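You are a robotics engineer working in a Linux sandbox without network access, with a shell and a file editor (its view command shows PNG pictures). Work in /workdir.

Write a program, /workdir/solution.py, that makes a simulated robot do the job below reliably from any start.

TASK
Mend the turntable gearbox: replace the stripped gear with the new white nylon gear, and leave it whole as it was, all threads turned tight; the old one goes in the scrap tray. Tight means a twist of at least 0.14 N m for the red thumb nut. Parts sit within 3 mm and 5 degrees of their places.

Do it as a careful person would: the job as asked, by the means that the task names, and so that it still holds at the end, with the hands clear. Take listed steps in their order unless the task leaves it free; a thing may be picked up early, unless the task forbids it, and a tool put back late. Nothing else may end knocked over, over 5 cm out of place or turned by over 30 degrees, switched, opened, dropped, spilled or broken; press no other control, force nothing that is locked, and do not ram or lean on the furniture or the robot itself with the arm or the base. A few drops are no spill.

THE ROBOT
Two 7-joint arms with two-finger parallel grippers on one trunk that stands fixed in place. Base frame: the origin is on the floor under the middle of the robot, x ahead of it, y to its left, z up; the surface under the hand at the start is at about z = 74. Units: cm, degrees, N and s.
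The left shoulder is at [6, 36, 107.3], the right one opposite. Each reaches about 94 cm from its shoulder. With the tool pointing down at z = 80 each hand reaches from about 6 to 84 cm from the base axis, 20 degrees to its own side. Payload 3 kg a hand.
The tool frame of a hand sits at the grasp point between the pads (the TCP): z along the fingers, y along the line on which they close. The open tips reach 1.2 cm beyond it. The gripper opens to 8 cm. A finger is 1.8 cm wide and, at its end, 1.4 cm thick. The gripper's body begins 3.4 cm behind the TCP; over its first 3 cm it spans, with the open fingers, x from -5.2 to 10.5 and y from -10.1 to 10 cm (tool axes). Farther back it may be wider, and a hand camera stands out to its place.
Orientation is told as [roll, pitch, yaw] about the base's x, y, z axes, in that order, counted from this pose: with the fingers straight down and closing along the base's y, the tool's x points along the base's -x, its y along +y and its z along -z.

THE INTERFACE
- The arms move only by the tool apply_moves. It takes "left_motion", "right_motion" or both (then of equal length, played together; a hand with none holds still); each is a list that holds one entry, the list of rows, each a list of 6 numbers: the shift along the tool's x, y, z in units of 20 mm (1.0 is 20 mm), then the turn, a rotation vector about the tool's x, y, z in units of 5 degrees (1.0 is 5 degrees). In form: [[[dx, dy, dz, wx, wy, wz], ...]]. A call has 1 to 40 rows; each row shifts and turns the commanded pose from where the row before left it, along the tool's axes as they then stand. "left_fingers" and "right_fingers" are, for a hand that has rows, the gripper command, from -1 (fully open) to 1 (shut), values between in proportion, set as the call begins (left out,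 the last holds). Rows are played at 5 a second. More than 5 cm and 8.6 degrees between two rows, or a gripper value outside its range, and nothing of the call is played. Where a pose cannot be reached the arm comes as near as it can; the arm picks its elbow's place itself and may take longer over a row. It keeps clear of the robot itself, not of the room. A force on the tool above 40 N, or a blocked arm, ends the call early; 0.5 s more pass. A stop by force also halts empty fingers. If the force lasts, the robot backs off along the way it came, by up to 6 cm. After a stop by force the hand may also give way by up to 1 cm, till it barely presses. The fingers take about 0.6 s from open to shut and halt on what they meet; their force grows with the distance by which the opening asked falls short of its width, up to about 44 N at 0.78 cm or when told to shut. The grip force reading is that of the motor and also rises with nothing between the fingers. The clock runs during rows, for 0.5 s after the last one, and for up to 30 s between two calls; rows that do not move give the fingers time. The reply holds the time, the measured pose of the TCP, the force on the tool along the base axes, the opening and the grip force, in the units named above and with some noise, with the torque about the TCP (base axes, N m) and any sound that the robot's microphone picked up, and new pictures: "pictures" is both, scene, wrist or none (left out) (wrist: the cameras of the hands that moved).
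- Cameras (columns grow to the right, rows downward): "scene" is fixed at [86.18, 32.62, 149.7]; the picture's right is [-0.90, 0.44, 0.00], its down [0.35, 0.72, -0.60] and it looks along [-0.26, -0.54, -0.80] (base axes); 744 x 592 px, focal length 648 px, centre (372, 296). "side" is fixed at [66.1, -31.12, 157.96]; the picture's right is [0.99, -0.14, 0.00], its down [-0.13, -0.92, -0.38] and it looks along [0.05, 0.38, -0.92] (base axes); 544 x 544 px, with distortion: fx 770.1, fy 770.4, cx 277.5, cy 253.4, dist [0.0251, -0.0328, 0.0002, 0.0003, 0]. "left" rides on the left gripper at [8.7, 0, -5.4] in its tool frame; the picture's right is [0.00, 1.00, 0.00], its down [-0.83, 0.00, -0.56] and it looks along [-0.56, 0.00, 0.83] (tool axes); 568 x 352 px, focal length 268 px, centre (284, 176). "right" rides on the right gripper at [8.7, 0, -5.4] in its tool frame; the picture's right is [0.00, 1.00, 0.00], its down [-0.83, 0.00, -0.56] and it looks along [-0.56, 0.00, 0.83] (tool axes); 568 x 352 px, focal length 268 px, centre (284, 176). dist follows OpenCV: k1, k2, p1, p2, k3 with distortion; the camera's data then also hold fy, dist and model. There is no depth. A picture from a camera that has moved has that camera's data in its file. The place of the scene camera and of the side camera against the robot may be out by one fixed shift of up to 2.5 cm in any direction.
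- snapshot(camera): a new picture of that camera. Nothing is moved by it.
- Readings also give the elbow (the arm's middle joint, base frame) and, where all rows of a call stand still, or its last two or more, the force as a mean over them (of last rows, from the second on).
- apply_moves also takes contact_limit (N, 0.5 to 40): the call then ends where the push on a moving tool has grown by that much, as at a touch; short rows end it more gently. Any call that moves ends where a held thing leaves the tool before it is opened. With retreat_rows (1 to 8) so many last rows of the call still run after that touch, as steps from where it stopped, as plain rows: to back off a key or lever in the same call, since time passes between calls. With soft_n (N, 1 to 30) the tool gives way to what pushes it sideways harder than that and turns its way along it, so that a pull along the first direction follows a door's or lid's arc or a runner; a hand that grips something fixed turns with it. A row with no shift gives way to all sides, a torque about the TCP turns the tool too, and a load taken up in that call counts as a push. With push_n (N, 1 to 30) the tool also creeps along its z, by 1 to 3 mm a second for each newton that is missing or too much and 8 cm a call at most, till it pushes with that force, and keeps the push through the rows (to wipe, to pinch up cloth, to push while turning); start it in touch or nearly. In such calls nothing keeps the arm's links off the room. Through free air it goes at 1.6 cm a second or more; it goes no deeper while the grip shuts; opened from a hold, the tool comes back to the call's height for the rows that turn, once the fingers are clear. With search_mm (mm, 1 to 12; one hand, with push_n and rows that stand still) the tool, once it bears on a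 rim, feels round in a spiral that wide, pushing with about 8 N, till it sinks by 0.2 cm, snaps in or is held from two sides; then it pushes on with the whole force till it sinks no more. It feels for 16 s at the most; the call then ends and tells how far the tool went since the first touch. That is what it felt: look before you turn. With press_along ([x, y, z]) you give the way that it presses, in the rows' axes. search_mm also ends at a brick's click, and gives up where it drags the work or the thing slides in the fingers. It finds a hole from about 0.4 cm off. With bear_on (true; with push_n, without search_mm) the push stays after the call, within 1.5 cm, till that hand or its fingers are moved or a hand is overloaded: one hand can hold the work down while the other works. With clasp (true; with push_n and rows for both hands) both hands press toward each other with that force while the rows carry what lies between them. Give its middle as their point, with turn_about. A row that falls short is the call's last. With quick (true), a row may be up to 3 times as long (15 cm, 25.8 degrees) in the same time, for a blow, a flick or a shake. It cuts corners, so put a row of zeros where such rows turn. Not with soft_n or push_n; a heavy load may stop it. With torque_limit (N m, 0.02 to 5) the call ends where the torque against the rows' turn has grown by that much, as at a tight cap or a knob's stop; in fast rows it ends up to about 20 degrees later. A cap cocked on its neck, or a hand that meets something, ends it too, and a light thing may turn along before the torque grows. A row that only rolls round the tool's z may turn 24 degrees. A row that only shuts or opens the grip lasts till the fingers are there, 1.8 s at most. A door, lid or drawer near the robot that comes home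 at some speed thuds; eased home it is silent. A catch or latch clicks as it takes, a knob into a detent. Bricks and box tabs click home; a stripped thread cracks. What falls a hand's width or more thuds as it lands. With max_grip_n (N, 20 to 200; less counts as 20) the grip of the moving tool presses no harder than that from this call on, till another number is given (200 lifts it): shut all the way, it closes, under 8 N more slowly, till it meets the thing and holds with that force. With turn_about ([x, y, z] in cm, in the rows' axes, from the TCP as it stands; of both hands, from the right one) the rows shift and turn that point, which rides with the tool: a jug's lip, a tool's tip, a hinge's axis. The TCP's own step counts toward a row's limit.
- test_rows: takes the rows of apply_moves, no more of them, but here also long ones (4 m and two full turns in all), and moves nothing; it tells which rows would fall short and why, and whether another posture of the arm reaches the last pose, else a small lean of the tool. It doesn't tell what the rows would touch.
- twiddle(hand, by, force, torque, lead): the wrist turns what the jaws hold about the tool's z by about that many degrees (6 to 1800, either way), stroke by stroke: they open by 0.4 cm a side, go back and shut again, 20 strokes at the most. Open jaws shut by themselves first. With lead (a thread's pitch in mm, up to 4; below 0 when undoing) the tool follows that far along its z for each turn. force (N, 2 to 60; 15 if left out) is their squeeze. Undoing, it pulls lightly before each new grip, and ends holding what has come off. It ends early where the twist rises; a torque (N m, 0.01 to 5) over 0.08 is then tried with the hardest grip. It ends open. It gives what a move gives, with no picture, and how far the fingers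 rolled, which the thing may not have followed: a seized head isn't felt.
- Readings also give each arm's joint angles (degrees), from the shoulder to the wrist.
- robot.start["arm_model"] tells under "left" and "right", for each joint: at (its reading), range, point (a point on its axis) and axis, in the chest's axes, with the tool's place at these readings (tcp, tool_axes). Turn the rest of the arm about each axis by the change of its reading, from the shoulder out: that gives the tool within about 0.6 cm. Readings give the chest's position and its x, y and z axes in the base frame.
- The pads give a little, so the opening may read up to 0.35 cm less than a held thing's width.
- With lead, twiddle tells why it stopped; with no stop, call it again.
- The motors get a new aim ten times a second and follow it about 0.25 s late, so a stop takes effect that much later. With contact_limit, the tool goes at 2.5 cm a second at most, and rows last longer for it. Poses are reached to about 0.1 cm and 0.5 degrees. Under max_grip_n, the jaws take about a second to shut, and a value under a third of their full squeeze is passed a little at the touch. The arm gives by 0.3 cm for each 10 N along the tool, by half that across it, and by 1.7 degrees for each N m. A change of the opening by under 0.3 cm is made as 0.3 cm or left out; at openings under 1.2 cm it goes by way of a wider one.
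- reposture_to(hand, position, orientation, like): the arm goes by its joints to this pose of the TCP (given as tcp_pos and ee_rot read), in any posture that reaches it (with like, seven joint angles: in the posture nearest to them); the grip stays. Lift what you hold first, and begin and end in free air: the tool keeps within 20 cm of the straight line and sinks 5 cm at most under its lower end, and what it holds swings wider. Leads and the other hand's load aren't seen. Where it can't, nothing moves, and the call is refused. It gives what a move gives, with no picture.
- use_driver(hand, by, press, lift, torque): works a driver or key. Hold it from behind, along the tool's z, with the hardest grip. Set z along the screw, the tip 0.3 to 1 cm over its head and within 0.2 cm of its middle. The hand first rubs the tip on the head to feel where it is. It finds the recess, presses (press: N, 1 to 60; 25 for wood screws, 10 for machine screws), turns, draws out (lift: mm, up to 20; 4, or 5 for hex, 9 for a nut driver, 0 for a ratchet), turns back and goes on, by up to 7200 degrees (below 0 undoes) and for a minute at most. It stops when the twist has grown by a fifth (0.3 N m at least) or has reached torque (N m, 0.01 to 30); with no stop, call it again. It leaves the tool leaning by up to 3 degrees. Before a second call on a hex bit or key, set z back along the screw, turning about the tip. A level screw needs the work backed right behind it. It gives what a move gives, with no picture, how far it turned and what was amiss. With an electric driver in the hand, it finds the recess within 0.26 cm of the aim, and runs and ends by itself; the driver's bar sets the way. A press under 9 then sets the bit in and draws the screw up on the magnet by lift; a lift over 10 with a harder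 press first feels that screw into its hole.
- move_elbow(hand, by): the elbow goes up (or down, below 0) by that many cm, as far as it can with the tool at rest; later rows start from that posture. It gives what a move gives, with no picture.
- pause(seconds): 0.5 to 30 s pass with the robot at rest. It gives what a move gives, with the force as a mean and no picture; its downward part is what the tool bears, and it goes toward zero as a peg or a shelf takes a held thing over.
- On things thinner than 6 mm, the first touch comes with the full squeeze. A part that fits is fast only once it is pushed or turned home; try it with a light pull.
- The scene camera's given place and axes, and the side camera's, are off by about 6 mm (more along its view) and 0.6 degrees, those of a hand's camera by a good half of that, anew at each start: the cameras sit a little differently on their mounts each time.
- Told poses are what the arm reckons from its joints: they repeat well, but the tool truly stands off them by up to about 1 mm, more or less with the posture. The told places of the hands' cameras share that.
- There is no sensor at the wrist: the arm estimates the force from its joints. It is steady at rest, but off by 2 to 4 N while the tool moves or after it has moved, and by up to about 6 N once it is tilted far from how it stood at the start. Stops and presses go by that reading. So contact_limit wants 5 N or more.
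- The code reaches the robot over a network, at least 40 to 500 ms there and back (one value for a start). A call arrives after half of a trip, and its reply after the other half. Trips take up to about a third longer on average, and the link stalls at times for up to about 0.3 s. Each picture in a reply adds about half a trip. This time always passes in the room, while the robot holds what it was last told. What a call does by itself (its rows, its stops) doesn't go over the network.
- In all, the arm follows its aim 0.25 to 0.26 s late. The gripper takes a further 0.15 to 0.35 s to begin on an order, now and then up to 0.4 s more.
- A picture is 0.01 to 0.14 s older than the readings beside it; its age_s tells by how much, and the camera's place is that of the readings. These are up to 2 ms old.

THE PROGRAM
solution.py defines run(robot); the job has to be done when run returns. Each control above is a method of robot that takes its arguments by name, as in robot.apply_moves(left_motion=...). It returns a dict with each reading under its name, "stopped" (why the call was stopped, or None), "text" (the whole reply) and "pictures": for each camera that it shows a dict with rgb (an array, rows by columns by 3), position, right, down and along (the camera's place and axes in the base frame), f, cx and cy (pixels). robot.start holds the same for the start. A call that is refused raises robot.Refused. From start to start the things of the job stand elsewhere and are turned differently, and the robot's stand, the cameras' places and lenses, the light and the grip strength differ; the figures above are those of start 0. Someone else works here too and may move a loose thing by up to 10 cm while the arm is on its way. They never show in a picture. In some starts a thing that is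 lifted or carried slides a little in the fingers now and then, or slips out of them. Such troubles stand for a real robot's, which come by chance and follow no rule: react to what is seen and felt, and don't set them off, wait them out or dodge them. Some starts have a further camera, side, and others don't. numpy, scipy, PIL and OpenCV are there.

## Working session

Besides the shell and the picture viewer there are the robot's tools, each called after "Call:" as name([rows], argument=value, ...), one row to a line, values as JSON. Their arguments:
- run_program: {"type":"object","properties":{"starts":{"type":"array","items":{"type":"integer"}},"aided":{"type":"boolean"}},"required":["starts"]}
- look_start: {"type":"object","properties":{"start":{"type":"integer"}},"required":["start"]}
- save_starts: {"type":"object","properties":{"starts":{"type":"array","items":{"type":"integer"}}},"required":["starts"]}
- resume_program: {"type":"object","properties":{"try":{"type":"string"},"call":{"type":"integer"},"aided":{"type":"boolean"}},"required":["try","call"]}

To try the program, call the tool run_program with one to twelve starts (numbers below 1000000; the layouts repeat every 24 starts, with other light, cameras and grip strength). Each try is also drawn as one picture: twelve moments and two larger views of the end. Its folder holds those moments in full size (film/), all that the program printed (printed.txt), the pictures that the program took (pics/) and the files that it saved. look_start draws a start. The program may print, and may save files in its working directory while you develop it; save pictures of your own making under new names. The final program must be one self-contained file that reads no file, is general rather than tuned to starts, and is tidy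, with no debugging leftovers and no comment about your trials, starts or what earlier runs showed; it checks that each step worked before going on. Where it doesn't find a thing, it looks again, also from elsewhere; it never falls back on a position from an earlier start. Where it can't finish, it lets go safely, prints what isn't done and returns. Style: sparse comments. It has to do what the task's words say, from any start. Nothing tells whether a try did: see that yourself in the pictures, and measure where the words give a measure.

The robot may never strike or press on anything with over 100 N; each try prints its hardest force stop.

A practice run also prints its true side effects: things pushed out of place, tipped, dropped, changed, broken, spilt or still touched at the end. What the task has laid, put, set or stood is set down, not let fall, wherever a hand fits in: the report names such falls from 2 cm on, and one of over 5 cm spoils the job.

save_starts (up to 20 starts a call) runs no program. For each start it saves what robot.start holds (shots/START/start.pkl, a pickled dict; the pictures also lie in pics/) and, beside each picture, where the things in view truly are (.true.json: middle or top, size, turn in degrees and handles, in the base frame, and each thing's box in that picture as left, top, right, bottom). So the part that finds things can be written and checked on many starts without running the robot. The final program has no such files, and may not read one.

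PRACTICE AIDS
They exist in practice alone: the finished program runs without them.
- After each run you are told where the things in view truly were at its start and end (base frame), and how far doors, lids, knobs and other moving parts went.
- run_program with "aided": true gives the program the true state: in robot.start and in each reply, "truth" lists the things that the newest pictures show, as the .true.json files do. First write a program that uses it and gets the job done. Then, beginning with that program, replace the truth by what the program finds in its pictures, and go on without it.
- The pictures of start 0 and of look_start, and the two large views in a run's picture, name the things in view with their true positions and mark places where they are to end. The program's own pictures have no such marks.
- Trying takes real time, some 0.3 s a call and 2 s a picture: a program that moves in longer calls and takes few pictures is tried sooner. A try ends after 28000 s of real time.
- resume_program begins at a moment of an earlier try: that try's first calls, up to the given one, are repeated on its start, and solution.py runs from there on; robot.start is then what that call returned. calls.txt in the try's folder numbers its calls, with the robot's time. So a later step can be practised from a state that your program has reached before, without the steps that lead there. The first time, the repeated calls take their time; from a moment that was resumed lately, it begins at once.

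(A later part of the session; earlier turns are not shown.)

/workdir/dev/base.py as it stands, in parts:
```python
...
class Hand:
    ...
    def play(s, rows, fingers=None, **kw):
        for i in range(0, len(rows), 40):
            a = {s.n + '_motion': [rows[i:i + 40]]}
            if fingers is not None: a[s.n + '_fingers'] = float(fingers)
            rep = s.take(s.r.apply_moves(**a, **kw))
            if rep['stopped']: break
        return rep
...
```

```bash
cd /workdir; R=$(ls -d runs/* | tail -1); cut -c1-210 $R/printed.txt
```

```text
 right t 6.0 p [66.13 -5.74 80.15] rot [0.1, -0.1, -14.8] F [ 0.7 -2.1 -0.7] T [0.16 0.02 0.09] w 6.01 gf 0.1 q [19.  43.1  8.6 97.2 -9.  40.3 46.9] stop None
gripped right t 8.3 p [66.11 -5.88 80.18] rot [0.1, 0.0, -14.9] F [ 0.1 -4.1 -1. ] T [ 0.1  -0.11 -0.17] w 4.37 gf 40.5 q [18.8 42.9  8.6 97.4 -9.  40.2 46.8] stop None
lift right t 11.4 p [66.14 -5.71 80.52] rot [-0.1, 0.0, -14.9] F [ -0.2  -1.7 -15.1] T [ 0.13 -0.08 -0.03] w 4.37 gf 39.8 q [19.1 42.7  8.5 97.1 -9.  40.9 47.1] stop None
   T gearbox case [([66.6, -3.9, 77.7], -15.0, 0)]
lift right t 14.2 p [66.14 -5.73 80.3 ] rot [-0.1, 0.0, -14.9] F [  0.6  -1.2 -14.7] T [ 0.09 -0.02  0.  ] w 4.37 gf 40.0 q [19.1 42.9  8.5 97.1 -9.  40.7 47.1] stop None
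   T gearbox case [([66.6, -3.9, 77.5], -15.0, 0)]
down right t 15.2 p [66.07 -5.82 80.24] rot [-0.1, 0.0, -14.9] F [  0.2  -0.5 -14.2] T [-0.04 -0.04  0.08] w 4.37 gf 39.6 q [19.  42.8  8.5 97.4 -9.  40.5 47. ] stop None
drag right t 17.2 p [68.1  -5.82 80.54] rot [-0.1, 0.1, -14.9] F [ -0.8   1.  -15.6] T [-0.14 -0.05  0.02] w 4.37 gf 39.9 q [18.7 45.3  8.3 92.3 -8.8 43.2 45.9] stop None
   T gearbox case [([68.5, -4.0, 77.7], -15.0, 0)]
drag right t 19.4 p [66.1  -5.74 80.24] rot [0.1, 0.4, -14.9] F [  0.6   0.1 -13.9] T [-0.09 -0.01 -0.07] w 4.37 gf 39.9 q [18.9 43.   8.6 97.1 -8.5 40.7 46.7] stop None
   T gearbox case [([66.6, -3.9, 77.5], -15.0, 0)]
   T gearbox case [([66.6, -3.9, 77.4], -15.0, 0)]
   T red thumb nut [([59.2, -3.7, 80.9], -15.0, 0), ([73.1, -7.5, 80.9], -15.0, 0)]
real 36.52860999107361
grip right t 27.4 p [59.15 -3.72 81.5 ] rot [-0.4, -0.4, -50.2] F [-1.5  0.3 -0.9] T [-0.32  0.1  -0.12] w 2.07 gf 27.7 q [ 28.9  34.2   2.5 110.4  -3.2  35.8  83.7] stop None
turned right t 30.4 p [59.2  -3.7  81.55] rot [0.3, 0.1, -170.1] F [-0.6 -0.3 -1.9] T [0.14 0.03 0.13] w 2.07 gf 27.2 q [ -11.4   46.8   45.9  107.6  -46.8   46.4 -129.9] stop None
back right t 34.2 p [59.26 -3.65 81.63] rot [-0.1, -0.3, -50.9] F [-1.2  0.3  0.2] T [ 0.02 -0.1   0.07] w 3.2 gf 0.1 q [ 28.3  34.2   3.1 110.5  -3.5  35.5  84.6] stop None
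grip right t 36.4 p [59.16 -3.71 81.71] rot [-0.1, 0.1, -49.4] F [-1.7 -0.2  0.2] T [ 0.01 -0.16 -0.05] w 2.07 gf 27.4 q [ 27.6  34.    3.7 110.6  -3.4  35.6  82.8] stop None
turned right t 39.4 p [59.12 -3.71 81.79] rot [0.3, -0.1, -169.3] F [-0.6  0.   1. ] T [-0.03  0.01 -0.04] w 2.07 gf 27.1 q [ -11.3   46.3   45.7  107.8  -45.9   46.5 -131.2] stop None
back right t 43.1 p [59.21 -3.73 81.83] rot [0.0, 0.2, -49.9] F [1.1 0.7 0.2] T [-0.12  0.04  0.  ] w 3.16 gf 0.0 q [ 26.9  33.8   4.4 110.7  -3.8  35.6  83.5] stop None
grip right t 45.6 p [59.14 -3.75 81.71] rot [0.0, -0.2, -49.6] F [-0.1  0.4  0.9] T [ 0.01 -0.03  0.08] w 2.11 gf 26.8 q [ 27.3  33.9   4.1 110.9  -4.3  35.4  83.8] stop None
turned right t 48.6 p [59.14 -3.72 81.76] rot [0.2, 0.2, -169.5] F [-0.2  0.7 -3.2] T [ 0.08  0.05 -0.01] w 2.11 gf 27.1 q [ -11.6   46.4   45.9  108.   -46.5   46.3 -130.6] stop None
back right t 52.4 p [59.18 -3.71 81.92] rot [0.1, -0.3, -50.0] F [ 1.2  0.9 -1.7] T [-0.05  0.21  0.12] w 3.2 gf 0.0 q [ 28.1  33.6   3.2 110.9  -3.5  35.4  83.7] stop None
grip right t 54.6 p [59.12 -3.71 81.74] rot [-0.6, 0.2, -49.6] F [-3.1 -2.2  0.4] T [ 0.07  0.03 -0.03] w 2.07 gf 27.0 q [ 27.8  34.    3.6 110.3  -3.3  36.3  83. ] stop None
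turned right t 57.6 p [59.11 -3.67 81.79] rot [0.2, -0.5, -169.1] F [-2.6 -1.8 -3.2] T [-0.09 -0.18  0.04] w 2.07 gf 27.0 q [ -12.2   47.3   46.9  107.4  -46.7   47.5 -131.2] stop None
back right t 61.4 p [59.24 -3.66 81.87] rot [-0.3, 0.4, -49.8] F [-0.1  1.3  1.1] T [-0.04 -0.04 -0.04] w 3.2 gf 0.1 q [ 27.2  33.9   4.1 110.4  -3.3  36.1  83.1] stop None
grip right t 63.6 p [59.12 -3.74 81.86] rot [0.1, -0.1, -49.5] F [ 0.   0.1 -0.1] T [0.01 0.05 0.01] w 2.07 gf 27.6 q [ 27.5  33.6   3.8 111.   -3.8  35.3  83.4] stop None
turned right t 66.6 p [59.08 -3.71 81.93] rot [0.3, 0.1, -169.3] F [ 1.6 -0.5 -3.5] T [ 0.14  0.14 -0.01] w 2.07 gf 27.4 q [ -12.3   46.7   46.8  108.   -47.2   46.9 -130.4] stop None
back right t 70.6 p [59.18 -3.78 82.01] rot [0.1, 0.0, -49.8] F [ 0.2 -0.5 -1.3] T [ 0.07  0.19 -0.04] w 3.16 gf 0.0 q [ 27.1  33.5   4.2 111.   -3.9  35.6  83.6] stop None
grip right t 72.8 p [59.1  -3.62 81.9 ] rot [0.0, 0.1, -50.0] F [-2.4  1.5 -0.8] T [ 0.05  0.07 -0.1 ] w 2.11 gf 27.9 q [ 27.2  33.7   4.2 110.9  -3.9  35.6  83.9] stop None
turned right t 75.8 p [59.15 -3.67 81.96] rot [0.1, 0.0, -169.6] F [ 1.9 -0.1 -5.4] T [-0.01  0.07  0.04] w 2.11 gf 27.9 q [ -12.5   47.    47.2  107.8  -47.3   47.1 -130.1] stop None
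back right t 79.6 p [59.19 -3.69 82.  ] rot [0.0, -0.1, -50.4] F [ 0.5 -0.5  0.2] T [0.14 0.1  0.07] w 3.2 gf 0.1 q [ 26.8  33.6   4.6 110.7  -4.6  35.8  84.7] stop None
grip right t 81.8 p [59.13 -3.69 82.01] rot [-0.3, -0.1, -49.4] F [-3.8 -3.4  0.5] T [ 0.13 -0.13 -0.05] w 2.07 gf 27.5 q [ 26.6  33.6   4.8 110.7  -4.8  36.1  83.9] stop None
turned right t 84.8 p [59.11 -3.67 82.08] rot [0.3, -0.1, -169.4] F [-3.  -1.4 -2.7] T [0.23 0.02 0.06] w 2.07 gf 27.4 q [ -11.7   46.3   46.3  107.8  -46.2   47.  -130.9] stop None
back right t 88.8 p [59.17 -3.61 82.13] rot [0.0, 0.0, -49.7] F [ 0.6 -0.3 -1.2] T [0.01 0.1  0.01] w 3.2 gf 0.1 q [ 26.4  33.5   5.1 110.7  -4.8  36.   84.2] stop None
grip right t 91.0 p [59.22 -3.78 82.08] rot [-0.1, 0.0, -49.6] F [ 0.4  1.6 -0.9] T [-0.24  0.01  0.03] w 2.07 gf 26.9 q [ 26.3  33.5   5.  110.8  -4.8  36.   84. ] stop None
turned right t 94.1 p [59.01 -3.67 82.16] rot [0.0, -0.1, -169.2] F [-6.7  1.4  0.7] T [0.03 0.07 0.04] w 2.07 gf 27.0 q [ -12.8   46.8   47.4  108.1  -47.    47.1 -130.6] stop None
back right t 98.3 p [59.23 -3.74 82.16] rot [-0.1, 0.1, -50.1] F [-0.9  1.2 -0.2] T [ 0.03 -0.12 -0.07] w 3.16 gf 0.1 q [ 30.8  33.4   0.4 110.7  -0.2  36.   81.4] stop None
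grip right t 100.5 p [59.14 -3.67 82.19] rot [0.0, -0.4, -49.7] F [ 0.6 -0.1 -0.7] T [ 0.21  0.09 -0.09] w 2.11 gf 26.1 q [ 31.2  33.3   0.2 110.9  -0.8  35.7  81.7] stop None
turned right t 103.5 p [59.15 -3.69 82.36] rot [0.0, 0.3, -169.3] F [-2.8  2.  -0.2] T [-0.12 -0.09 -0.17] w 2.11 gf 26.9 q [  -9.8   44.2   43.8  108.5  -43.1   44.9 -132.7] stop None
back right t 107.3 p [59.19 -3.68 82.33] rot [0.2, -0.4, -50.2] F [-0.6  2.4 -0.5] T [-0.31  0.02  0.02] w 3.2 gf 0.0 q [ 31.1  33.1   0.2 111.1  -0.8  35.6  82.1] stop None
   T gearbox case [([66.6, -3.8, 77.4], -15.0, 0)]
   T red thumb nut [([59.2, -3.6, 81.5], -10.0, 0), ([73.0, -7.4, 80.9], -15.0, 0)]
real 135.44346117973328
tw right t 119.4 p [59.1  -3.7  82.76] rot [-0.3, -0.1, -109.4] F [-0.6  0.8 -1.9] T [-0.07  0.03  0.  ] w 2.07 gf 20.0 q [ -16.1   49.    51.7  107.5  -50.2   50.1 -189.1] stop it has come off its thread and i
-300.0
   T gearbox case [([66.6, -3.8, 77.4], -15.0, 0)]
   T red thumb nut [([59.1, -3.6, 82.2], -67.0, 1), ([73.0, -7.4, 80.9], -15.0, 0)]
real 148.69871020317078
set right t 156.9 p [ 60.38 -15.61  84.94] rot [10.7, -4.8, -80.5] F [0.3 0.1 1.5] T [ 0.03 -0.02  0.07] w 2.07 gf 31.2 q [ -48.8   68.6   77.4  120.6  -89.4   67.5 -208.4] stop None
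   T gearbox case [([66.6, -3.8, 77.4], -15.0, 0)]
   T red thumb nut [([59.3, -22.3, 74.8], -158.0, 180), ([73.0, -7.4, 80.9], -15.0, 0)]
grip right t 164.0 p [ 60.38 -15.61  84.94] rot [10.7, -4.8, -80.5] F [0.3 0.1 1.5] T [ 0.02 -0.01  0.07] w 0.0 gf 0.1 q [ -48.8   68.6   77.4  120.6  -89.4   67.5 -208.4] stop None
turned right t 164.8 p [ 60.37 -15.61  84.94] rot [10.7, -4.8, -80.5] F [0.3 0.1 1.5] T [ 0.03 -0.01  0.08] w 0.0 gf 0.1 q [ -48.8   68.6   77.4  120.6  -89.4   67.5 -208.4] stop None
back right t 168.6 p [ 60.39 -15.66  84.92] rot [-9.5, -6.6, 40.4] F [ 1.2 -0.1  0.7] T [0.11 0.09 0.13] w 3.2 gf 0.0 q [-48.1  65.8  75.9 120.5 -87.3  65.3  31.5] stop None
grip right t 173.4 p [73.03 -7.4  81.69] rot [0.1, 0.0, -49.8] F [1.1 1.6 1.1] T [-0.08  0.1   0.  ] w 0.0 gf 28.3 q [-19.   77.6  68.8  76.  -72.2  73.  101.7] stop None
turned right t 176.4 p [73.05 -7.41 81.8 ] rot [-0.1, 0.0, -169.3] F [ 0.3 -0.3 -2. ] T [ 0.14  0.05 -0.05] w 0.0 gf 28.5 q [ -20.9   83.6   76.2   75.6  -80.1   78.3 -137.8] stop None
back right t 180.2 p [73.09 -7.32 81.82] rot [0.1, -0.2, -50.3] F [ 1.   1.8 -2.2] T [-0.11  0.18 -0.1 ] w 3.2 gf 0.0 q [-18.   75.4  66.   76.  -69.1  71.2 101.8] stop None
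grip right t 183.0 p [73.07 -7.6  81.75] rot [0.1, 0.4, -49.4] F [ 0.4  1.8 -0.9] T [-0.08  0.03 -0.07] w 0.0 gf 23.5 q [-18.4  75.5  66.1  76.2 -68.8  71.1 100.5] stop None
turned right t 186.0 p [73.09 -7.61 81.86] rot [0.0, -0.1, -168.8] F [-1.   0.3 -0.4] T [ 0.11 -0.03 -0.01] w 0.0 gf 22.5 q [ -21.1   83.6   76.3   75.6  -80.1   78.5 -138.4] stop None
back right t 189.8 p [73.08 -7.56 81.88] rot [0.0, 0.0, -49.9] F [ 0.1  0.  -0.4] T [ 0.13 -0.03 -0.01] w 3.2 gf 0.0 q [-18.3  75.5  66.2  76.1 -69.2  71.5 101.2] stop None
grip right t 192.4 p [73.08 -7.51 81.75] rot [-0.1, 0.0, -49.4] F [0.1 0.6 0.1] T [ 0.16  0.04 -0.04] w 0.0 gf 15.3 q [-18.2  75.6  66.2  75.9 -69.1  71.5 100.7] stop None
turned right t 195.4 p [73.06 -7.49 81.96] rot [-0.4, -0.1, -169.1] F [-1.   1.4  0.6] T [-0.02 -0.09 -0.02] w 0.0 gf 14.8 q [ -21.2   83.9   76.7   75.6  -80.3   78.6 -138.2] stop None
back right t 199.4 p [73.07 -7.44 81.94] rot [0.2, 0.2, -49.9] F [-0.4 -0.4  0. ] T [ 0.09 -0.08  0.11] w 3.2 gf 0.2 q [-18.5  75.7  66.5  76.2 -69.3  71.4 101.2] stop None
grip right t 202.0 p [73.11 -7.59 81.83] rot [-0.2, 0.0, -49.4] F [ 1.   0.4 -1.2] T [-0.04  0.17  0.01] w 0.0 gf 23.3 q [-18.3  75.6  66.4  75.9 -69.3  71.7 100.7] stop None
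turned right t 205.0 p [73.07 -7.53 81.94] rot [-0.1, -0.2, -169.2] F [-1.8  0.9 -1.9] T [ 0.   -0.11 -0.06] w 0.0 gf 22.8 q [ -20.9   83.8   76.7   75.3  -80.3   78.9 -138.1] stop None
back right t 209.0 p [73.09 -7.56 81.97] rot [-0.3, -0.2, -50.0] F [-0.4 -0.7 -0.9] T [ 0.23 -0.04 -0.04] w 3.2 gf 0.1 q [-18.2  75.6  66.5  75.8 -69.4  72.  101.3] stop None
grip right t 211.6 p [73.08 -7.53 81.93] rot [0.2, 0.4, -49.4] F [-0.2 -1.2 -1.2] T [ 0.1  -0.02  0.03] w 0.0 gf 0.2 q [-18.6  75.7  66.6  76.1 -69.2  71.4 100.6] stop None
turned right t 214.6 p [73.11 -7.46 82.04] rot [-0.3, 0.0, -169.1] F [-1.2  0.5 -0.7] T [ 0.08 -0.13 -0.09] w 0.0 gf 0.0 q [ -21.1   83.9   76.9   75.5  -80.4   78.8 -138.2] stop None
back right t 218.4 p [73.11 -7.53 82.03] rot [0.2, 0.1, -50.0] F [-0.1  1.6 -0.1] T [-0.14  0.01  0.02] w 3.2 gf 0.0 q [-18.5  75.6  66.7  76.1 -69.4  71.6 101.2] stop None
grip right t 221.0 p [73.12 -7.5  81.96] rot [-0.2, 0.1, -49.6] F [ 0.6  0.9 -1. ] T [-0.04  0.13  0.01] w 0.0 gf 19.5 q [-18.2  75.7  66.5  75.7 -69.2  72.  100.7] stop None
turned right t 224.0 p [73.12 -7.45 82.12] rot [0.1, 0.1, -169.2] F [-1.4  0.3 -0.4] T [ 0.01 -0.15 -0.1 ] w 0.0 gf 19.9 q [ -21.1   84.    77.1   75.6  -80.9   79.1 -137.8] stop None
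back right t 227.8 p [73.15 -7.49 82.11] rot [0.0, 0.2, -50.1] F [-0.3 -0.2  0.3] T [ 0.06  0.02 -0.02] w 3.2 gf 0.0 q [-18.5  75.9  67.1  75.8 -69.6  72.1 101.3] stop None
grip right t 230.4 p [73.06 -7.45 82.09] rot [-0.1, 0.1, -49.5] F [ 0.6  0.5 -0.1] T [-0.06  0.17  0.06] w 0.0 gf 22.9 q [-18.4  75.9  67.   75.9 -69.7  72.1 100.9] stop None
turned right t 233.4 p [73.05 -7.44 82.26] rot [0.1, 0.0, -168.9] F [-0.1  1.3 -1. ] T [-0.02  0.01 -0.03] w 0.0 gf 23.3 q [ -21.1   83.8   77.1   75.6  -80.7   79.2 -138.2] stop None
back right t 237.3 p [73.08 -7.48 82.24] rot [-0.2, -0.3, -49.9] F [0.  0.1 2. ] T [-0.05  0.03  0.04] w 3.2 gf 0.1 q [-18.3  75.7  67.   75.9 -69.8  72.5 101.3] stop None
grip right t 240.1 p [73.08 -7.52 82.12] rot [0.3, 0.3, -49.4] F [ 0.7 -0.1 -0.4] T [0.12 0.03 0.09] w 0.0 gf 23.6 q [-18.8  75.9  67.2  76.3 -69.8  71.8 100.7] stop None
turned right t 243.1 p [73.05 -7.49 82.23] rot [-0.1, -0.1, -169.3] F [-0.1  0.4 -1.3] T [ 0.03  0.   -0.02] w 0.0 gf 22.6 q [ -21.2   84.1   77.4   75.6  -80.9   79.3 -137.8] stop None
back right t 247.0 p [73.07 -7.45 82.22] rot [0.2, 0.2, -50.0] F [0.4 0.7 0.3] T [ 0.03  0.07 -0.08] w 3.2 gf 0.1 q [-18.8  75.9  67.3  76.3 -69.9  71.9 101.4] stop None
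   T gearbox case [([70.8, -4.3, 77.4], -18.0, 0)]
   T red thumb nut [([59.3, -22.3, 74.8], -158.0, 180), ([77.1, -8.2, 81.1], 161.0, 0)]
real 232.0047571659088
tw right t 251.2 p [73.1  -7.59 82.23] rot [-0.2, 0.1, -49.7] F [ 0.5  0.9 -0.4] T [0.01 0.01 0.07] w 0.0 gf 31.3 q [-18.6  75.9  67.3  75.9 -69.7  72.5 100.9] stop the jaws are shut, and hold nothing
0.0
   T gearbox case [([70.8, -4.3, 77.4], -18.0, 0)]
   T red thumb nut [([59.3, -22.3, 74.8], -158.0, 180), ([77.1, -8.2, 81.1], 161.0, 0)]
real 234.26327848434448
set right t 263.5 p [ 62.98 -16.04  75.74] rot [0.9, 0.1, 0.6] F [-1.2 -1.2  1.3] T [ 0.12 -0.05  0.23] w 0.0 gf 30.7 q [-40.9  75.5  66.9 107.  -81.3  63.4  60.4] stop stopped in row 10 (right hand): the force
   T gearbox case [([70.8, -4.3, 77.4], -18.0, 0)]
   T red thumb nut [([59.3, -22.3, 74.8], -158.0, 180), ([77.1, -8.2, 81.1], 161.0, 0)]
gripped right t 273.0 p [70.32 -6.01 80.18] rot [-0.3, 0.2, -18.0] F [-0.9 -3.7  1.1] T [0.11 0.03 0.  ] w 4.37 gf 27.8 q [-19.5  76.4  67.   81.3 -71.9  70.5  73.8] stop None
lifted right t 277.6 p [70.34 -5.93 81.76] rot [-0.3, 0.1, -18.0] F [ -0.1  -1.3 -13.2] T [ 0.16  0.   -0.03] w 4.37 gf 28.2 q [-20.2  75.8  68.6  81.8 -71.9  72.   74. ] stop None
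   T gearbox case [([70.9, -4.2, 77.7], -18.0, 2)]
   T gearbox cover [([70.3, -5.8, 81.3], -18.0, 8)]
lifted right t 279.8 p [70.33 -5.94 85.12] rot [-0.3, 0.1, -18.0] F [  0.6  -0.9 -17.1] T [ 0.07 -0.01 -0.09] w 4.37 gf 27.5 q [-21.3  74.1  71.6  82.4 -71.1  75.   74. ] stop None
 right t 283.3 p [ 51.96 -30.04  94.98] rot [0.3, -0.1, -18.0] F [  0.4   1.  -13.8] T [ 0.03 -0.07 -0.07] w 4.37 gf 28.0 q [-83.4  61.7  96.6 137.3 -65.6  73.4  70.1] stop None
   T gearbox case [([52.6, -28.3, 90.8], -18.0, 2)]
   T gearbox cover [([52.0, -30.0, 94.5], -18.0, 7)]
 left t 294.4 p [70.24 -5.91 81.97] rot [0.2, 0.1, -77.9] F [ 0.5 -0.9  0.7] T [-0.01  0.18 -0.08] w 8.0 gf 0.1 q [ 20.8  60.4  19.7  64.3 -20.3  58.4 -36.1] stop None
 left t 299.7 p [70.26 -5.95 81.98] rot [0.1, 0.3, 71.7] F [-1.  -0.1  1. ] T [-0.09  0.01  0.06] w 8.0 gf 0.0 q [ 36.4  58.7  -5.3  64.6   5.8  57.  102.2] stop None
real 295.34988164901733
```

```bash
cd /workdir; cat > dev/e4.py <<'E'
def run(robot):
    t0 = time.time()
    H = Hand(robot, 'right')
    cmd = H.p.copy()
    R = H.R.copy()
    def mv(d, n=1, tag='', pad=0):
        nonlocal cmd
        d = np.array(d, float)
        H.play([[*(R.T @ d / n / 2), 0, 0, 0]] * n + [[0] * 6] * pad)
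        cmd = cmd + d
        print(tag, d, 'err', np.round(H.p - cmd, 2), H.rep['right_ee_rot'], H.F, H.T, H.rep['time_s'], flush=True)
    mv(np.array([68, -8, 88]) - cmd, 12)
    mv([0, 0, 0]); mv([0, 0, 0], 10)
    for ax in range(2):
        e = np.eye(3)[ax]
        for i in range(5): mv(e * 0.03)
        for i in range(8): mv(-e * 0.03)
    for i in range(3):
        mv([0, 0, -2], 2); mv([0, 0, 2], 2)
    for i in range(2):
        mv([0, 0, -2], 10, 'slow'); mv([0, 0, 2], 10, 'slow')
    for i in range(2):
        mv([2, 0, 0], 2); mv([-2, 0, 0], 2)
    for i in range(2):
        mv([0, 2, 0], 2, pad=3); mv([0, -2, 0], 2, pad=3)
    print(robot.test_rows(right_motion=[[[-10, 0, 0, 0, 0, 0]]]))
    print(time.time() - t0, t0)
E
cat dev/base.py dev/e4.py > solution.py
```

```text
(no output)
```

Call:
run_program(starts=[1,2,3,4])

```text
start 1: the program ran to its end; ended at 55 s after 48 calls; force stops 0; side effects: none; picture: runs/006_start1/film.png
truly, at the start (base frame, cm): gearbox case middle [66.6, -4.0, 77.4], turned -15.0 degrees; brass gear middle [63.2, -5.0, 78.4], turned -15.0 degrees; white nylon gear middle [78.6, 9.5, 75.0], turned 0.0 degrees; black gear middle [69.7, -6.7, 78.4], turned -15.0 degrees; gearbox cover middle [66.1, -5.8, 79.8], turned -15.0 degrees; red thumb nut middle [59.2, -3.9, 80.9], turned -15.0 degrees; red thumb nut middle [73.1, -7.6, 80.9], turned -15.0 degrees; stripped gear middle [66.4, -5.8, 78.4], turned -15.0 degrees; scrap tray top [71.9, -18.5, 74.4], turned -88.0 degrees; blue t-shirt middle [74.5, 28.4, 76.6], its own corners (two of the hem, then the upper outer ends) [[65.7, 33.1, 74.2], [77.3, 21.3, 74.2], [79.2, 23.5, 75.6], [72.3, 35.8, 74.1]], the middle of its top edge [85.2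, 22.0, 74.8], 20% lying open; scrap tray middle [71.9, -18.5, 75.4], turned -88.0 degrees; orange t-shirt middle [76.5, -36.5, 76.6], its own corners (two of the hem, then the upper outer ends) [[77.9, -26.6, 74.2], [70.8, -41.6, 74.2], [73.5, -42.6, 75.6], [82.7, -31.9, 74.1]], the middle of its top edge [74.1, -48.8, 74.8], 20% lying open
truly, at the end (base frame, cm): gearbox case middle [66.6, -4.0, 77.4], turned -15.0 degrees; brass gear middle [63.2, -5.0, 78.4], turned -15.0 degrees; white nylon gear middle [78.6, 9.5, 75.0], turned 0.0 degrees; black gear middle [69.7, -6.7, 78.4], turned -15.0 degrees; gearbox cover middle [66.1, -5.8, 79.8], turned -15.0 degrees; red thumb nut middle [59.2, -3.9, 80.9], turned -15.0 degrees; red thumb nut middle [73.1, -7.6, 80.9], turned -15.0 degrees; stripped gear middle [66.4, -5.8, 78.4], turned -15.0 degrees; scrap tray top [71.9, -18.5, 74.4], turned -88.0 degrees; scrap tray middle [71.9, -18.5, 75.4], turned -88.0 degrees; rack jaw middle [88.5, 7.5, 76.5], turned 165.0 degrees; orange t-shirt middle [76.5, -36.5, 76.6], its own corners (two of the hem, then the upper outer ends) [[77.9, -26.6, 74.2], [70.8, -41.6, 74.2], [73.5, -42.6, 75.6], [82.7, -31.9, 74.1]], the middle of its top edge [74.1, -48.8, 74.8], 20% lying open; blue t-shirt middle [74.5, 28.4, 76.6], its own corners (two of the hem, then the upper outer ends) [[65.7, 33.1, 74.2], [77.3, 21.3, 74.2], [79.2, 23.5, 75.6], [72.3, 35.8, 74.1]], the middle of its top edge [85.2, 22.0, 74.8], 20% lying open
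.02] [-0.1, 0.1, 0.0] [-0.5  0.2 -1. ] [ 0.14 -0.04  0.  ] 24.8
 [-0.   -0.03 -0.  ] err [-0.01 -0.03 -0.01] [-0.1, 0.1, 0.0] [-0.7  1.6 -1.9] [-0.11 -0.04  0.01] 25.6
 [-0.   -0.03 -0.  ] err [-0.03  0.04 -0.03] [-0.1, 0.1, 0.0] [-1.   1.1 -1.4] [-0.09 -0.06 -0.03] 26.4
 [-0.   -0.03 -0.  ] err [-0.03  0.06 -0.02] [-0.1, 0.1, 0.0] [-1.   1.1 -1.3] [-0.1  -0.07 -0.03] 27.2
 [ 0.  0. -2.] err [-0.08 -0.   -0.08] [-0.1, 0.1, 0.0] [1.1 1.6 1. ] [-0.09  0.22  0.03] 28.2
 [0. 0. 2.] err [-0.06 -0.02  0.04] [-0.1, 0.0, 0.0] [ 2.1  0.9 -0.4] [-0.06  0.15 -0.01] 29.2
 [ 0.  0. -2.] err [-0.09 -0.02 -0.03] [-0.1, 0.1, 0.0] [ 0.6 -0.1  0.7] [0.04 0.13 0.09] 30.2
 [0. 0. 2.] err [-0.02 -0.   -0.05] [-0.1, 0.1, 0.0] [-1.1 -0.6  0. ] [ 0.2  -0.09  0.02] 31.2
 [ 0.  0. -2.] err [-0.06 -0.   -0.06] [-0.1, 0.1, 0.0] [ 1.5 -1.  -0.6] [0.08 0.28 0.06] 32.2
 [0. 0. 2.] err [-0.05 -0.03 -0.02] [-0.1, 0.1, 0.0] [ 1.1  0.3 -2.1] [-0.05  0.12 -0.04] 33.4
slow [ 0.  0. -2.] err [-0.05 -0.   -0.06] [-0.1, 0.1, 0.0] [ 1.1 -0.8 -0.5] [0.06 0.15 0.08] 36.0
slow [0. 0. 2.] err [ 0.    0.02 -0.04] [-0.1, 0.1, 0.0] [ 1.4  1.7 -0.4] [-0.21  0.13 -0.08] 38.6
slow [ 0.  0. -2.] err [-0.03  0.03  0.01] [-0.1, 0.1, 0.0] [-0.6  2.5  0. ] [-0.28  0.    0.  ] 41.2
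slow [0. 0. 2.] err [-0.01 -0.   -0.01] [-0.1, 0.1, 0.0] [ 0.3  0.9 -1.7] [ 0.02 -0.06 -0.08] 43.8
 [2. 0. 0.] err [-0.08  0.02 -0.07] [-0.1, 0.2, 0.0] [ 0.7  0.5 -1.4] [-0.06  0.01 -0.02] 44.8
 [-2.  0.  0.] err [-0.03 -0.05  0.  ] [-0.1, 0.0, 0.0] [ 1.5  0.3 -2.4] [ 0.03  0.17 -0.04] 45.8
 [2. 0. 0.] err [-0.01 -0.01 -0.06] [-0.1, 0.2, 0.0] [-2.8 -0.7 -1.2] [ 0.06 -0.16  0.  ] 46.8
 [-2.  0.  0.] err [-0.02 -0.   -0.04] [-0.1, 0.1, 0.0] [ 0.4  0.6 -0.3] [-0.04  0.13  0.09] 48.0
 [0. 2. 0.] err [-0.03  0.01  0.02] [-0.1, 0.1, 0.0] [ 0.7  0.3 -0.9] [ 0.12  0.15 -0.08] 49.6
 [ 0. -2.  0.] err [-0.05  0.05  0.01] [-0.1, 0.1, 0.0] [-0.5  0.8  0.3] [-0.09 -0.01  0.09] 51.2
 [0. 2. 0.] err [-0.07 -0.   -0.02] [-0.1, 0.1, 0.0] [-0.5  0.5 -0.4] [-0.02 -0.08 -0.11] 52.8
 [ 0. -2.  0.] err [-0.06 -0.   -0.07] [-0.1, 0.1, 0.0] [-1.6  1.9 -1.5] [-0.17 -0.14 -0.01] 54.4
{'stopped': None, 'text': 'right hand would fall short: row 1 (row 1: the arm is stretched; short by 6.2 cm and 0.0 degrees; no clear posture reaches the last pose from here)', 'right hand would fall short': 'row 1 (row 1: the arm is stretched; short by 6.2 cm and 0.0 degrees; no clear posture reaches the last pose from here)', 'pictures': {}}
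30.81481623649597 1798197571.9686456

start 2: the program ran to its end; ended at 69 s after 48 calls; force stops 0; side effects: none; picture: runs/006_start2/film.png
truly, at the start (base frame, cm): gearbox case middle [66.8, -0.7, 77.4], turned -14.0 degrees; brass gear middle [63.4, -1.7, 78.4], turned -14.0 degrees; white nylon gear middle [75.5, 11.2, 75.0], turned 19.0 degrees; black gear middle [70.0, -3.3, 78.4], turned -14.0 degrees; gearbox cover middle [66.4, -2.5, 79.8], turned -14.0 degrees; red thumb nut middle [59.4, -0.8, 80.9], turned -14.0 degrees; red thumb nut middle [73.4, -4.1, 80.9], turned -14.0 degrees; stripped gear middle [66.7, -2.5, 78.4], turned -14.0 degrees; scrap tray top [70.7, -14.8, 74.4], turned 15.0 degrees; orange t-shirt middle [76.5, -36.5, 76.6], its own corners (two of the hem, then the upper outer ends) [[77.9, -26.6, 74.2], [70.8, -41.6, 74.2], [73.5, -42.6, 75.6], [82.7, -31.9, 74.1]], the middle of its top edge [74.1, -48.8, 74.8], 20% lying open; scrap tray middle [70.7, -14.8, 75.4], turned 15.0 degrees; blue t-shirt middle [74.5, 28.4, 76.6], its own corners (two of the hem, then the upper outer ends) [[65.7, 33.1, 74.2], [77.3, 21.3, 74.2], [79.2, 23.5, 75.6], [72.3, 35.8, 74.1]], the middle of its top edge [85.2, 22.0, 74.8], 20% lying open; rack jaw middle [88.5, 7.5, 76.5], turned 165.0 degrees
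truly, at the end (base frame, cm): gearbox case middle [66.8, -0.7, 77.4], turned -14.0 degrees; brass gear middle [63.4, -1.7, 78.4], turned -14.0 degrees; white nylon gear middle [75.5, 11.2, 75.0], turned 19.0 degrees; black gear middle [70.0, -3.3, 78.4], turned -14.0 degrees; gearbox cover middle [66.4, -2.5, 79.8], turned -14.0 degrees; red thumb nut middle [59.4, -0.8, 80.9], turned -14.0 degrees; red thumb nut middle [73.4, -4.1, 80.9], turned -14.0 degrees; stripped gear middle [66.7, -2.5, 78.4], turned -14.0 degrees; scrap tray top [70.7, -14.8, 74.4], turned 15.0 degrees; scrap tray middle [70.7, -14.8, 75.4], turned 15.0 degrees; rack jaw middle [88.5, 7.5, 76.5], turned 165.0 degrees; orange t-shirt middle [76.5, -36.5, 76.6], its own corners (two of the hem, then the upper outer ends) [[77.9, -26.6, 74.2], [70.8, -41.6, 74.2], [73.5, -42.6, 75.6], [82.7, -31.9, 74.1]], the middle of its top edge [74.1, -48.8, 74.8], 20% lying open; blue t-shirt middle [74.5, 28.4, 76.6], its own corners (two of the hem, then the upper outer ends) [[65.7, 33.1, 74.2], [77.3, 21.3, 74.2], [79.2, 23.5, 75.6], [72.3, 35.8, 74.1]], the middle of its top edge [85.2, 22.0, 74.8], 20% lying open
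5 0.18] 31.7
 [-0.   -0.03 -0.  ] err [-0.01 -0.07 -0.01] [0.0, 0.0, 0.0] [ 1.9 -0.5  0.6] [0.2  0.07 0.19] 32.8
 [-0.   -0.03 -0.  ] err [-0.01 -0.04 -0.01] [0.0, 0.0, 0.0] [ 1.8 -0.4  0.5] [0.2  0.05 0.19] 33.9
 [-0.   -0.03 -0.  ] err [-0.01 -0.01 -0.01] [0.0, 0.0, 0.0] [ 2.  -0.3  0.5] [0.2  0.08 0.18] 35.1
 [-0.   -0.03 -0.  ] err [-0.01  0.02 -0.01] [0.0, 0.0, 0.0] [ 2.  -0.4  0.5] [0.21 0.07 0.19] 36.2
 [ 0.  0. -2.] err [-0.02 -0.05  0.  ] [0.0, 0.0, 0.0] [ 1.3 -1.3  0.4] [0.17 0.08 0.33] 37.5
 [0. 0. 2.] err [-0.04 -0.05  0.  ] [0.0, 0.0, 0.0] [-0.3 -0.5  0.3] [ 0.17 -0.11  0.02] 38.8
 [ 0.  0. -2.] err [-0.02 -0.04  0.01] [0.0, 0.0, 0.0] [ 1.1 -0.7 -0.3] [0.21 0.07 0.14] 40.1
 [0. 0. 2.] err [-0.01 -0.09  0.02] [0.0, 0.0, 0.0] [ 1.6  0.4 -0.3] [0.08 0.18 0.06] 41.4
 [ 0.  0. -2.] err [-0.03 -0.07  0.03] [0.0, 0.0, 0.0] [1.1 0.3 1.3] [0.07 0.12 0.08] 42.7
 [0. 0. 2.] err [-0.03 -0.1   0.  ] [0.0, 0.0, 0.0] [ 1.3 -0.3  0.8] [ 0.08  0.12 -0.05] 44.1
slow [ 0.  0. -2.] err [-0.03 -0.04 -0.02] [0.0, 0.0, 0.0] [ 1.1 -1.9  1.2] [0.29 0.07 0.13] 47.0
slow [0. 0. 2.] err [-0.03 -0.05  0.07] [0.0, 0.0, 0.0] [ 2.2 -1.2 -0.7] [0.22 0.19 0.11] 49.9
slow [ 0.  0. -2.] err [-0.01 -0.02  0.01] [0.0, 0.0, 0.0] [ 1.3 -1.9  0.1] [0.37 0.11 0.28] 52.8
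slow [0. 0. 2.] err [-0.03 -0.06  0.02] [0.0, 0.0, 0.0] [ 1.8 -3.  -0.9] [ 0.29  0.2  -0.06] 55.7
 [2. 0. 0.] err [-0.04 -0.04  0.  ] [0.0, 0.1, 0.0] [ 0.2 -1.  -2.1] [ 0.1  -0.11  0.1 ] 57.0
 [-2.  0.  0.] err [-0.01 -0.07  0.03] [0.0, -0.1, 0.0] [ 3.   1.5 -0.3] [0.07 0.29 0.1 ] 58.4
 [2. 0. 0.] err [-0.05 -0.02  0.04] [0.0, 0.1, 0.0] [ 0.5 -0.3  0.8] [-0.06  0.04  0.19] 59.7
 [-2.  0.  0.] err [-0.05 -0.01 -0.01] [0.0, -0.1, 0.0] [ 0.6 -0.4  0. ] [ 0.28 -0.01  0.12] 61.0
 [0. 2. 0.] err [-0.05 -0.01  0.01] [0.0, 0.0, 0.0] [ 0.2 -2.6 -0.3] [ 0.35 -0.19  0.14] 62.9
 [ 0. -2.  0.] err [-0.05 -0.01  0.  ] [0.0, 0.0, 0.0] [ 0.7 -0.3  1. ] [0.04 0.19 0.19] 64.8
 [0. 2. 0.] err [-0.04 -0.08  0.01] [0.0, 0.0, 0.0] [-0.2 -1.7  0.6] [ 0.24 -0.15  0.17] 66.7
 [ 0. -2.  0.] err [-0.04 -0.03  0.  ] [0.0, 0.0, 0.0] [ 0.5 -0.6 -0.7] [0.1  0.12 0.21] 68.7
{'stopped': None, 'text': 'right hand would fall short: row 1 (row 1: the arm is stretched; short by 6.1 cm and 0.0 degrees; no clear posture reaches the last pose from here)', 'right hand would fall short': 'row 1 (row 1: the arm is stretched; short by 6.1 cm and 0.0 degrees; no clear posture reaches the last pose from here)', 'pictures': {}}
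35.58025312423706 1798197573.0213878

start 3: the program ran to its end; ended at 70 s after 48 calls; force stops 0; side effects: none; picture: runs/006_start3/film.png
truly, at the start (base frame, cm): gearbox case middle [62.1, 3.8, 77.4], turned 58.0 degrees; brass gear middle [62.1, 0.3, 78.4], turned 58.0 degrees; white nylon gear middle [77.9, 7.6, 75.0], turned 14.0 degrees; black gear middle [65.6, 6.0, 78.4], turned 58.0 degrees; gearbox cover middle [63.7, 2.8, 79.8], turned 58.0 degrees; red thumb nut middle [59.9, -3.3, 80.9], turned 58.0 degrees; red thumb nut middle [67.5, 9.0, 80.9], turned 58.0 degrees; stripped gear middle [63.8, 3.1, 78.4], turned 58.0 degrees; scrap tray top [71.8, -16.4, 74.4], turned -21.0 degrees; orange t-shirt middle [76.5, -36.5, 76.6], its own corners (two of the hem, then the upper outer ends) [[77.9, -26.6, 74.2], [70.8, -41.6, 74.2], [73.5, -42.6, 75.6], [82.7, -31.9, 74.1]], the middle of its top edge [74.1, -48.8, 74.8], 20% lying open; scrap tray middle [71.8, -16.4, 75.4], turned -21.0 degrees; blue t-shirt middle [74.5, 28.4, 76.6], its own corners (two of the hem, then the upper outer ends) [[65.7, 33.1, 74.2], [77.3, 21.3, 74.2], [79.2, 23.5, 75.6], [72.3, 35.8, 74.1]], the middle of its top edge [85.2, 22.0, 74.8], 20% lying open
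truly, at the end (base frame, cm): gearbox case middle [62.1, 3.8, 77.4], turned 58.0 degrees; brass gear middle [62.1, 0.3, 78.4], turned 58.0 degrees; white nylon gear middle [77.9, 7.6, 75.0], turned 14.0 degrees; black gear middle [65.6, 6.0, 78.4], turned 58.0 degrees; gearbox cover middle [63.7, 2.8, 79.8], turned 58.0 degrees; red thumb nut middle [59.9, -3.3, 80.9], turned 58.0 degrees; red thumb nut middle [67.5, 9.0, 80.9], turned 58.0 degrees; stripped gear middle [63.8, 3.1, 78.4], turned 58.0 degrees; scrap tray top [71.8, -16.4, 74.4], turned -21.0 degrees; scrap tray middle [71.8, -16.4, 75.4], turned -21.0 degrees; rack jaw middle [88.5, 7.5, 76.5], turned 165.0 degrees; orange t-shirt middle [76.5, -36.5, 76.6], its own corners (two of the hem, then the upper outer ends) [[77.9, -26.6, 74.2], [70.8, -41.6, 74.2], [73.5, -42.6, 75.6], [82.7, -31.9, 74.1]], the middle of its top edge [74.1, -48.8, 74.8], 20% lying open; blue t-shirt middle [74.5, 28.4, 76.6], its own corners (two of the hem, then the upper outer ends) [[65.7, 33.1, 74.2], [77.3, 21.3, 74.2], [79.2, 23.5, 75.6], [72.3, 35.8, 74.1]], the middle of its top edge [85.2, 22.0, 74.8], 20% lying open
03 -0.  ] err [0.02 0.02 0.03] [0.0, 0.0, 0.0] [ 0.3 -0.5 -0.6] [-0.14  0.15 -0.01] 33.3
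 [-0.   -0.03 -0.  ] err [-0.02 -0.04  0.02] [0.0, 0.0, 0.0] [ 0.   0.  -1.3] [-0.14  0.07  0.11] 34.4
 [-0.   -0.03 -0.  ] err [-0.02 -0.01  0.02] [0.0, 0.0, 0.0] [ 0.   0.  -1.2] [-0.13  0.07  0.11] 35.6
 [-0.   -0.03 -0.  ] err [-0.02  0.02  0.02] [0.0, 0.0, 0.0] [ 0.   0.  -1.2] [-0.14  0.07  0.12] 36.7
 [ 0.  0. -2.] err [-0.04  0.01  0.06] [0.0, 0.0, 0.0] [0.9 0.2 1.6] [-0.11  0.22  0.15] 38.0
 [0. 0. 2.] err [-0.07  0.01  0.11] [0.0, -0.1, 0.0] [-1.8  1.1 -0.1] [-0.1  -0.13 -0.01] 39.4
 [ 0.  0. -2.] err [-0.06 -0.01  0.01] [0.0, 0.0, 0.0] [ 0.3 -0.4  0.5] [-0.12  0.09  0.13] 40.7
 [0. 0. 2.] err [-0.1   0.03  0.06] [0.0, 0.0, 0.0] [ 0.  -0.7 -1.1] [-0.08  0.11  0.02] 42.0
 [ 0.  0. -2.] err [-0.05 -0.    0.03] [0.0, 0.0, 0.0] [-0.8 -1.7  0.1] [0.13 0.03 0.06] 43.3
 [0. 0. 2.] err [-0.05  0.01  0.03] [0.0, 0.0, 0.0] [-1.5 -1.1  0.2] [ 0.13 -0.14 -0.01] 44.6
slow [ 0.  0. -2.] err [-0.03 -0.02  0.02] [0.0, 0.0, 0.0] [-1.1  0.2 -0.3] [ 0.01 -0.08  0.03] 47.5
slow [0. 0. 2.] err [-0.01  0.04  0.06] [0.0, 0.0, 0.0] [-0.5 -1.4  0. ] [ 0.11 -0.04 -0.07] 50.5
slow [ 0.  0. -2.] err [0.01 0.02 0.01] [0.0, 0.0, 0.0] [-1.  -0.4  2.6] [ 0.06 -0.02  0.09] 53.4
slow [0. 0. 2.] err [ 0.   -0.    0.03] [0.0, 0.0, 0.0] [-0.7 -0.6 -0.5] [ 0.   -0.11 -0.11] 56.4
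 [2. 0. 0.] err [-0.05 -0.01  0.1 ] [0.0, 0.0, 0.0] [-0.2 -1.5  2.2] [0.05 0.01 0.07] 57.7
 [-2.  0.  0.] err [-0.01 -0.02  0.07] [0.0, -0.1, 0.0] [-1.5 -0.4  0.2] [ 0.11 -0.26  0.01] 59.0
 [2. 0. 0.] err [-0.08 -0.01  0.04] [0.0, 0.0, 0.0] [-1.3 -0.5 -0.6] [ 0.02 -0.03 -0.03] 60.3
 [-2.  0.  0.] err [-0.09 -0.03  0.03] [0.0, -0.1, 0.0] [0.8 0.3 1.6] [-0.14  0.08 -0.18] 61.6
 [0. 2. 0.] err [-0.03  0.06  0.04] [0.0, 0.0, 0.0] [-0.9 -0.1  0.6] [ 0.02 -0.11 -0.11] 63.5
 [ 0. -2.  0.] err [-0.06  0.05  0.02] [0.0, 0.0, 0.0] [-1.4  0.6  1.3] [-0.06  0.01  0.03] 65.5
 [0. 2. 0.] err [-0.04 -0.    0.07] [0.0, 0.0, 0.0] [-0.6 -1.1  0.3] [-0.08 -0.06 -0.02] 67.4
 [ 0. -2.  0.] err [-0.04  0.03  0.03] [0.0, 0.0, 0.0] [1.2 0.7 0.2] [-0.05  0.3   0.07] 69.4
{'stopped': None, 'text': 'right hand would fall short: row 1 (row 1: the arm is stretched; short by 6.1 cm and 0.0 degrees; no clear posture reaches the last pose from here)', 'right hand would fall short': 'row 1 (row 1: the arm is stretched; short by 6.1 cm and 0.0 degrees; no clear posture reaches the last pose from here)', 'pictures': {}}
35.59270691871643 1798197572.001304

start 4: the program ran to its end; ended at 57 s after 48 calls; force stops 0; side effects: none; picture: runs/006_start4/film.png
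truly, at the start (base frame, cm): gearbox case middle [72.4, 6.7, 77.4], turned -32.0 degrees; brass gear middle [68.9, 6.7, 78.4], turned -32.0 degrees; white nylon gear middle [84.1, 21.1, 75.0], turned 13.0 degrees; black gear middle [74.6, 3.2, 78.4], turned -32.0 degrees; gearbox cover middle [71.5, 5.2, 79.8], turned -32.0 degrees; red thumb nut middle [65.3, 8.9, 80.9], turned -32.0 degrees; red thumb nut middle [77.6, 1.4, 80.9], turned -32.0 degrees; stripped gear middle [71.7, 5.0, 78.4], turned -32.0 degrees; scrap tray top [74.1, -12.0, 74.4], turned -106.0 degrees; scrap tray middle [74.1, -12.0, 75.4], turned -106.0 degrees; orange t-shirt middle [81.5, -26.5, 76.6], its own corners (two of the hem, then the upper outer ends) [[82.9, -16.6, 74.2], [75.8, -31.6, 74.2], [78.5, -32.6, 75.6], [87.7, -21.9, 74.1]], the middle of its top edge [79.1, -38.8, 74.8], 20% lying open
truly, at the end (base frame, cm): gearbox case middle [72.4, 6.7, 77.4], turned -32.0 degrees; brass gear middle [68.9, 6.7, 78.4], turned -32.0 degrees; white nylon gear middle [84.1, 21.1, 75.0], turned 13.0 degrees; black gear middle [74.6, 3.2, 78.4], turned -32.0 degrees; gearbox cover middle [71.5, 5.2, 79.8], turned -32.0 degrees; red thumb nut middle [65.3, 8.9, 80.9], turned -32.0 degrees; red thumb nut middle [77.6, 1.4, 80.9], turned -32.0 degrees; stripped gear middle [71.7, 5.0, 78.4], turned -32.0 degrees; scrap tray top [74.1, -12.0, 74.4], turned -106.0 degrees; scrap tray middle [74.1, -12.0, 75.4], turned -106.0 degrees; orange t-shirt middle [81.5, -26.5, 76.6], its own corners (two of the hem, then the upper outer ends) [[82.9, -16.6, 74.2], [75.8, -31.6, 74.2], [78.5, -32.6, 75.6], [87.7, -21.9, 74.1]], the middle of its top edge [79.1, -38.8, 74.8], 20% lying open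; rack jaw middle [93.5, 17.5, 76.5], turned 165.0 degrees
   0.3] [ 0.28  0.07 -0.05] 25.4
 [-0.   -0.03 -0.  ] err [0.01 0.   0.  ] [0.0, 0.0, 0.0] [0.  0.4 0.7] [ 0.11 -0.01  0.04] 26.2
 [-0.   -0.03 -0.  ] err [0.01 0.04 0.  ] [0.0, 0.0, 0.0] [0.1 0.4 0.8] [0.11 0.01 0.04] 27.1
 [-0.   -0.03 -0.  ] err [0.   0.07 0.  ] [0.0, 0.0, 0.0] [0.1 0.4 0.7] [0.11 0.01 0.05] 27.9
 [-0.   -0.03 -0.  ] err [0.03 0.01 0.  ] [0.0, 0.0, 0.0] [0.3 1.4 1.1] [-0.1   0.07  0.01] 28.8
 [ 0.  0. -2.] err [-0.03  0.03 -0.04] [0.0, 0.0, 0.0] [-1.7  0.6  2.3] [ 0.27 -0.09  0.01] 29.8
 [0. 0. 2.] err [-0.02  0.03 -0.04] [0.0, 0.0, 0.0] [-0.2  2.3 -1.2] [-0.06  0.05 -0.02] 30.9
 [ 0.  0. -2.] err [-0.06  0.03 -0.08] [0.0, 0.1, 0.0] [0.5 3.4 1.5] [-0.28  0.2   0.11] 31.9
 [0. 0. 2.] err [-0.06 -0.   -0.05] [0.0, 0.0, 0.0] [ 0.1  0.8 -2.2] [ 0.2   0.03 -0.13] 33.0
 [ 0.  0. -2.] err [-0.04  0.02 -0.06] [0.0, 0.0, 0.0] [0.7 0.3 2.4] [0.34 0.01 0.1 ] 34.1
 [0. 0. 2.] err [-0.08  0.02 -0.06] [0.0, 0.0, 0.0] [-0.9  1.4 -1.6] [-0.12  0.   -0.29] 35.1
slow [ 0.  0. -2.] err [ 0.    0.06 -0.06] [0.0, 0.0, 0.0] [-0.2  2.7  2.6] [-0.19  0.15  0.2 ] 37.8
slow [0. 0. 2.] err [ 0.    0.08 -0.02] [0.0, 0.0, 0.0] [-1.2  1.4 -1.2] [-0.08 -0.01 -0.16] 40.4
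slow [ 0.  0. -2.] err [-0.03  0.03 -0.06] [0.0, 0.0, 0.0] [-1.3  1.3  3. ] [ 0.09 -0.17  0.18] 43.1
slow [0. 0. 2.] err [-0.04  0.07 -0.03] [0.0, 0.0, 0.0] [ 0.3 -0.1 -1. ] [ 0.11  0.02 -0.06] 45.7
 [2. 0. 0.] err [0.01 0.01 0.03] [0.0, 0.1, 0.0] [-1.4  1.7  0. ] [-0.15 -0.3   0.19] 46.8
 [-2.  0.  0.] err [-0.05  0.02 -0.04] [0.0, -0.1, 0.0] [0.7 0.2 0.1] [0.18 0.01 0.14] 47.8
 [2. 0. 0.] err [-0.03 -0.05 -0.03] [0.0, 0.1, 0.0] [-2.4  2.   0.6] [-0.19 -0.13  0.26] 48.9
 [-2.  0.  0.] err [-0.04  0.04 -0.05] [0.0, 0.0, 0.0] [0.5 1.3 1.3] [0.   0.12 0.14] 50.0
 [0. 2. 0.] err [-0.03 -0.    0.  ] [0.0, 0.0, 0.0] [ 1.4 -0.4 -0.2] [0.1  0.11 0.04] 51.6
 [ 0. -2.  0.] err [-0.02  0.02 -0.03] [0.0, 0.0, 0.0] [-0.1  2.7  0.4] [-0.16  0.04 -0.04] 53.3
 [0. 2. 0.] err [0.   0.03 0.  ] [0.0, 0.0, 0.0] [-0.1 -1.1  1.3] [0.26 0.09 0.17] 54.9
 [ 0. -2.  0.] err [-0.04  0.06 -0.04] [0.0, 0.0, 0.0] [-0.1  1.6  0. ] [-0.13  0.18  0.03] 56.6
{'stopped': None, 'text': 'right hand would fall short: row 1 (row 1: the arm is stretched; short by 6.1 cm and 0.0 degrees; no clear posture reaches the last pose from here)', 'right hand would fall short': 'row 1 (row 1: the arm is stretched; short by 6.1 cm and 0.0 degrees; no clear posture reaches the last pose from here)', 'pictures': {}}
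30.93505883216858 1798197571.998601
```

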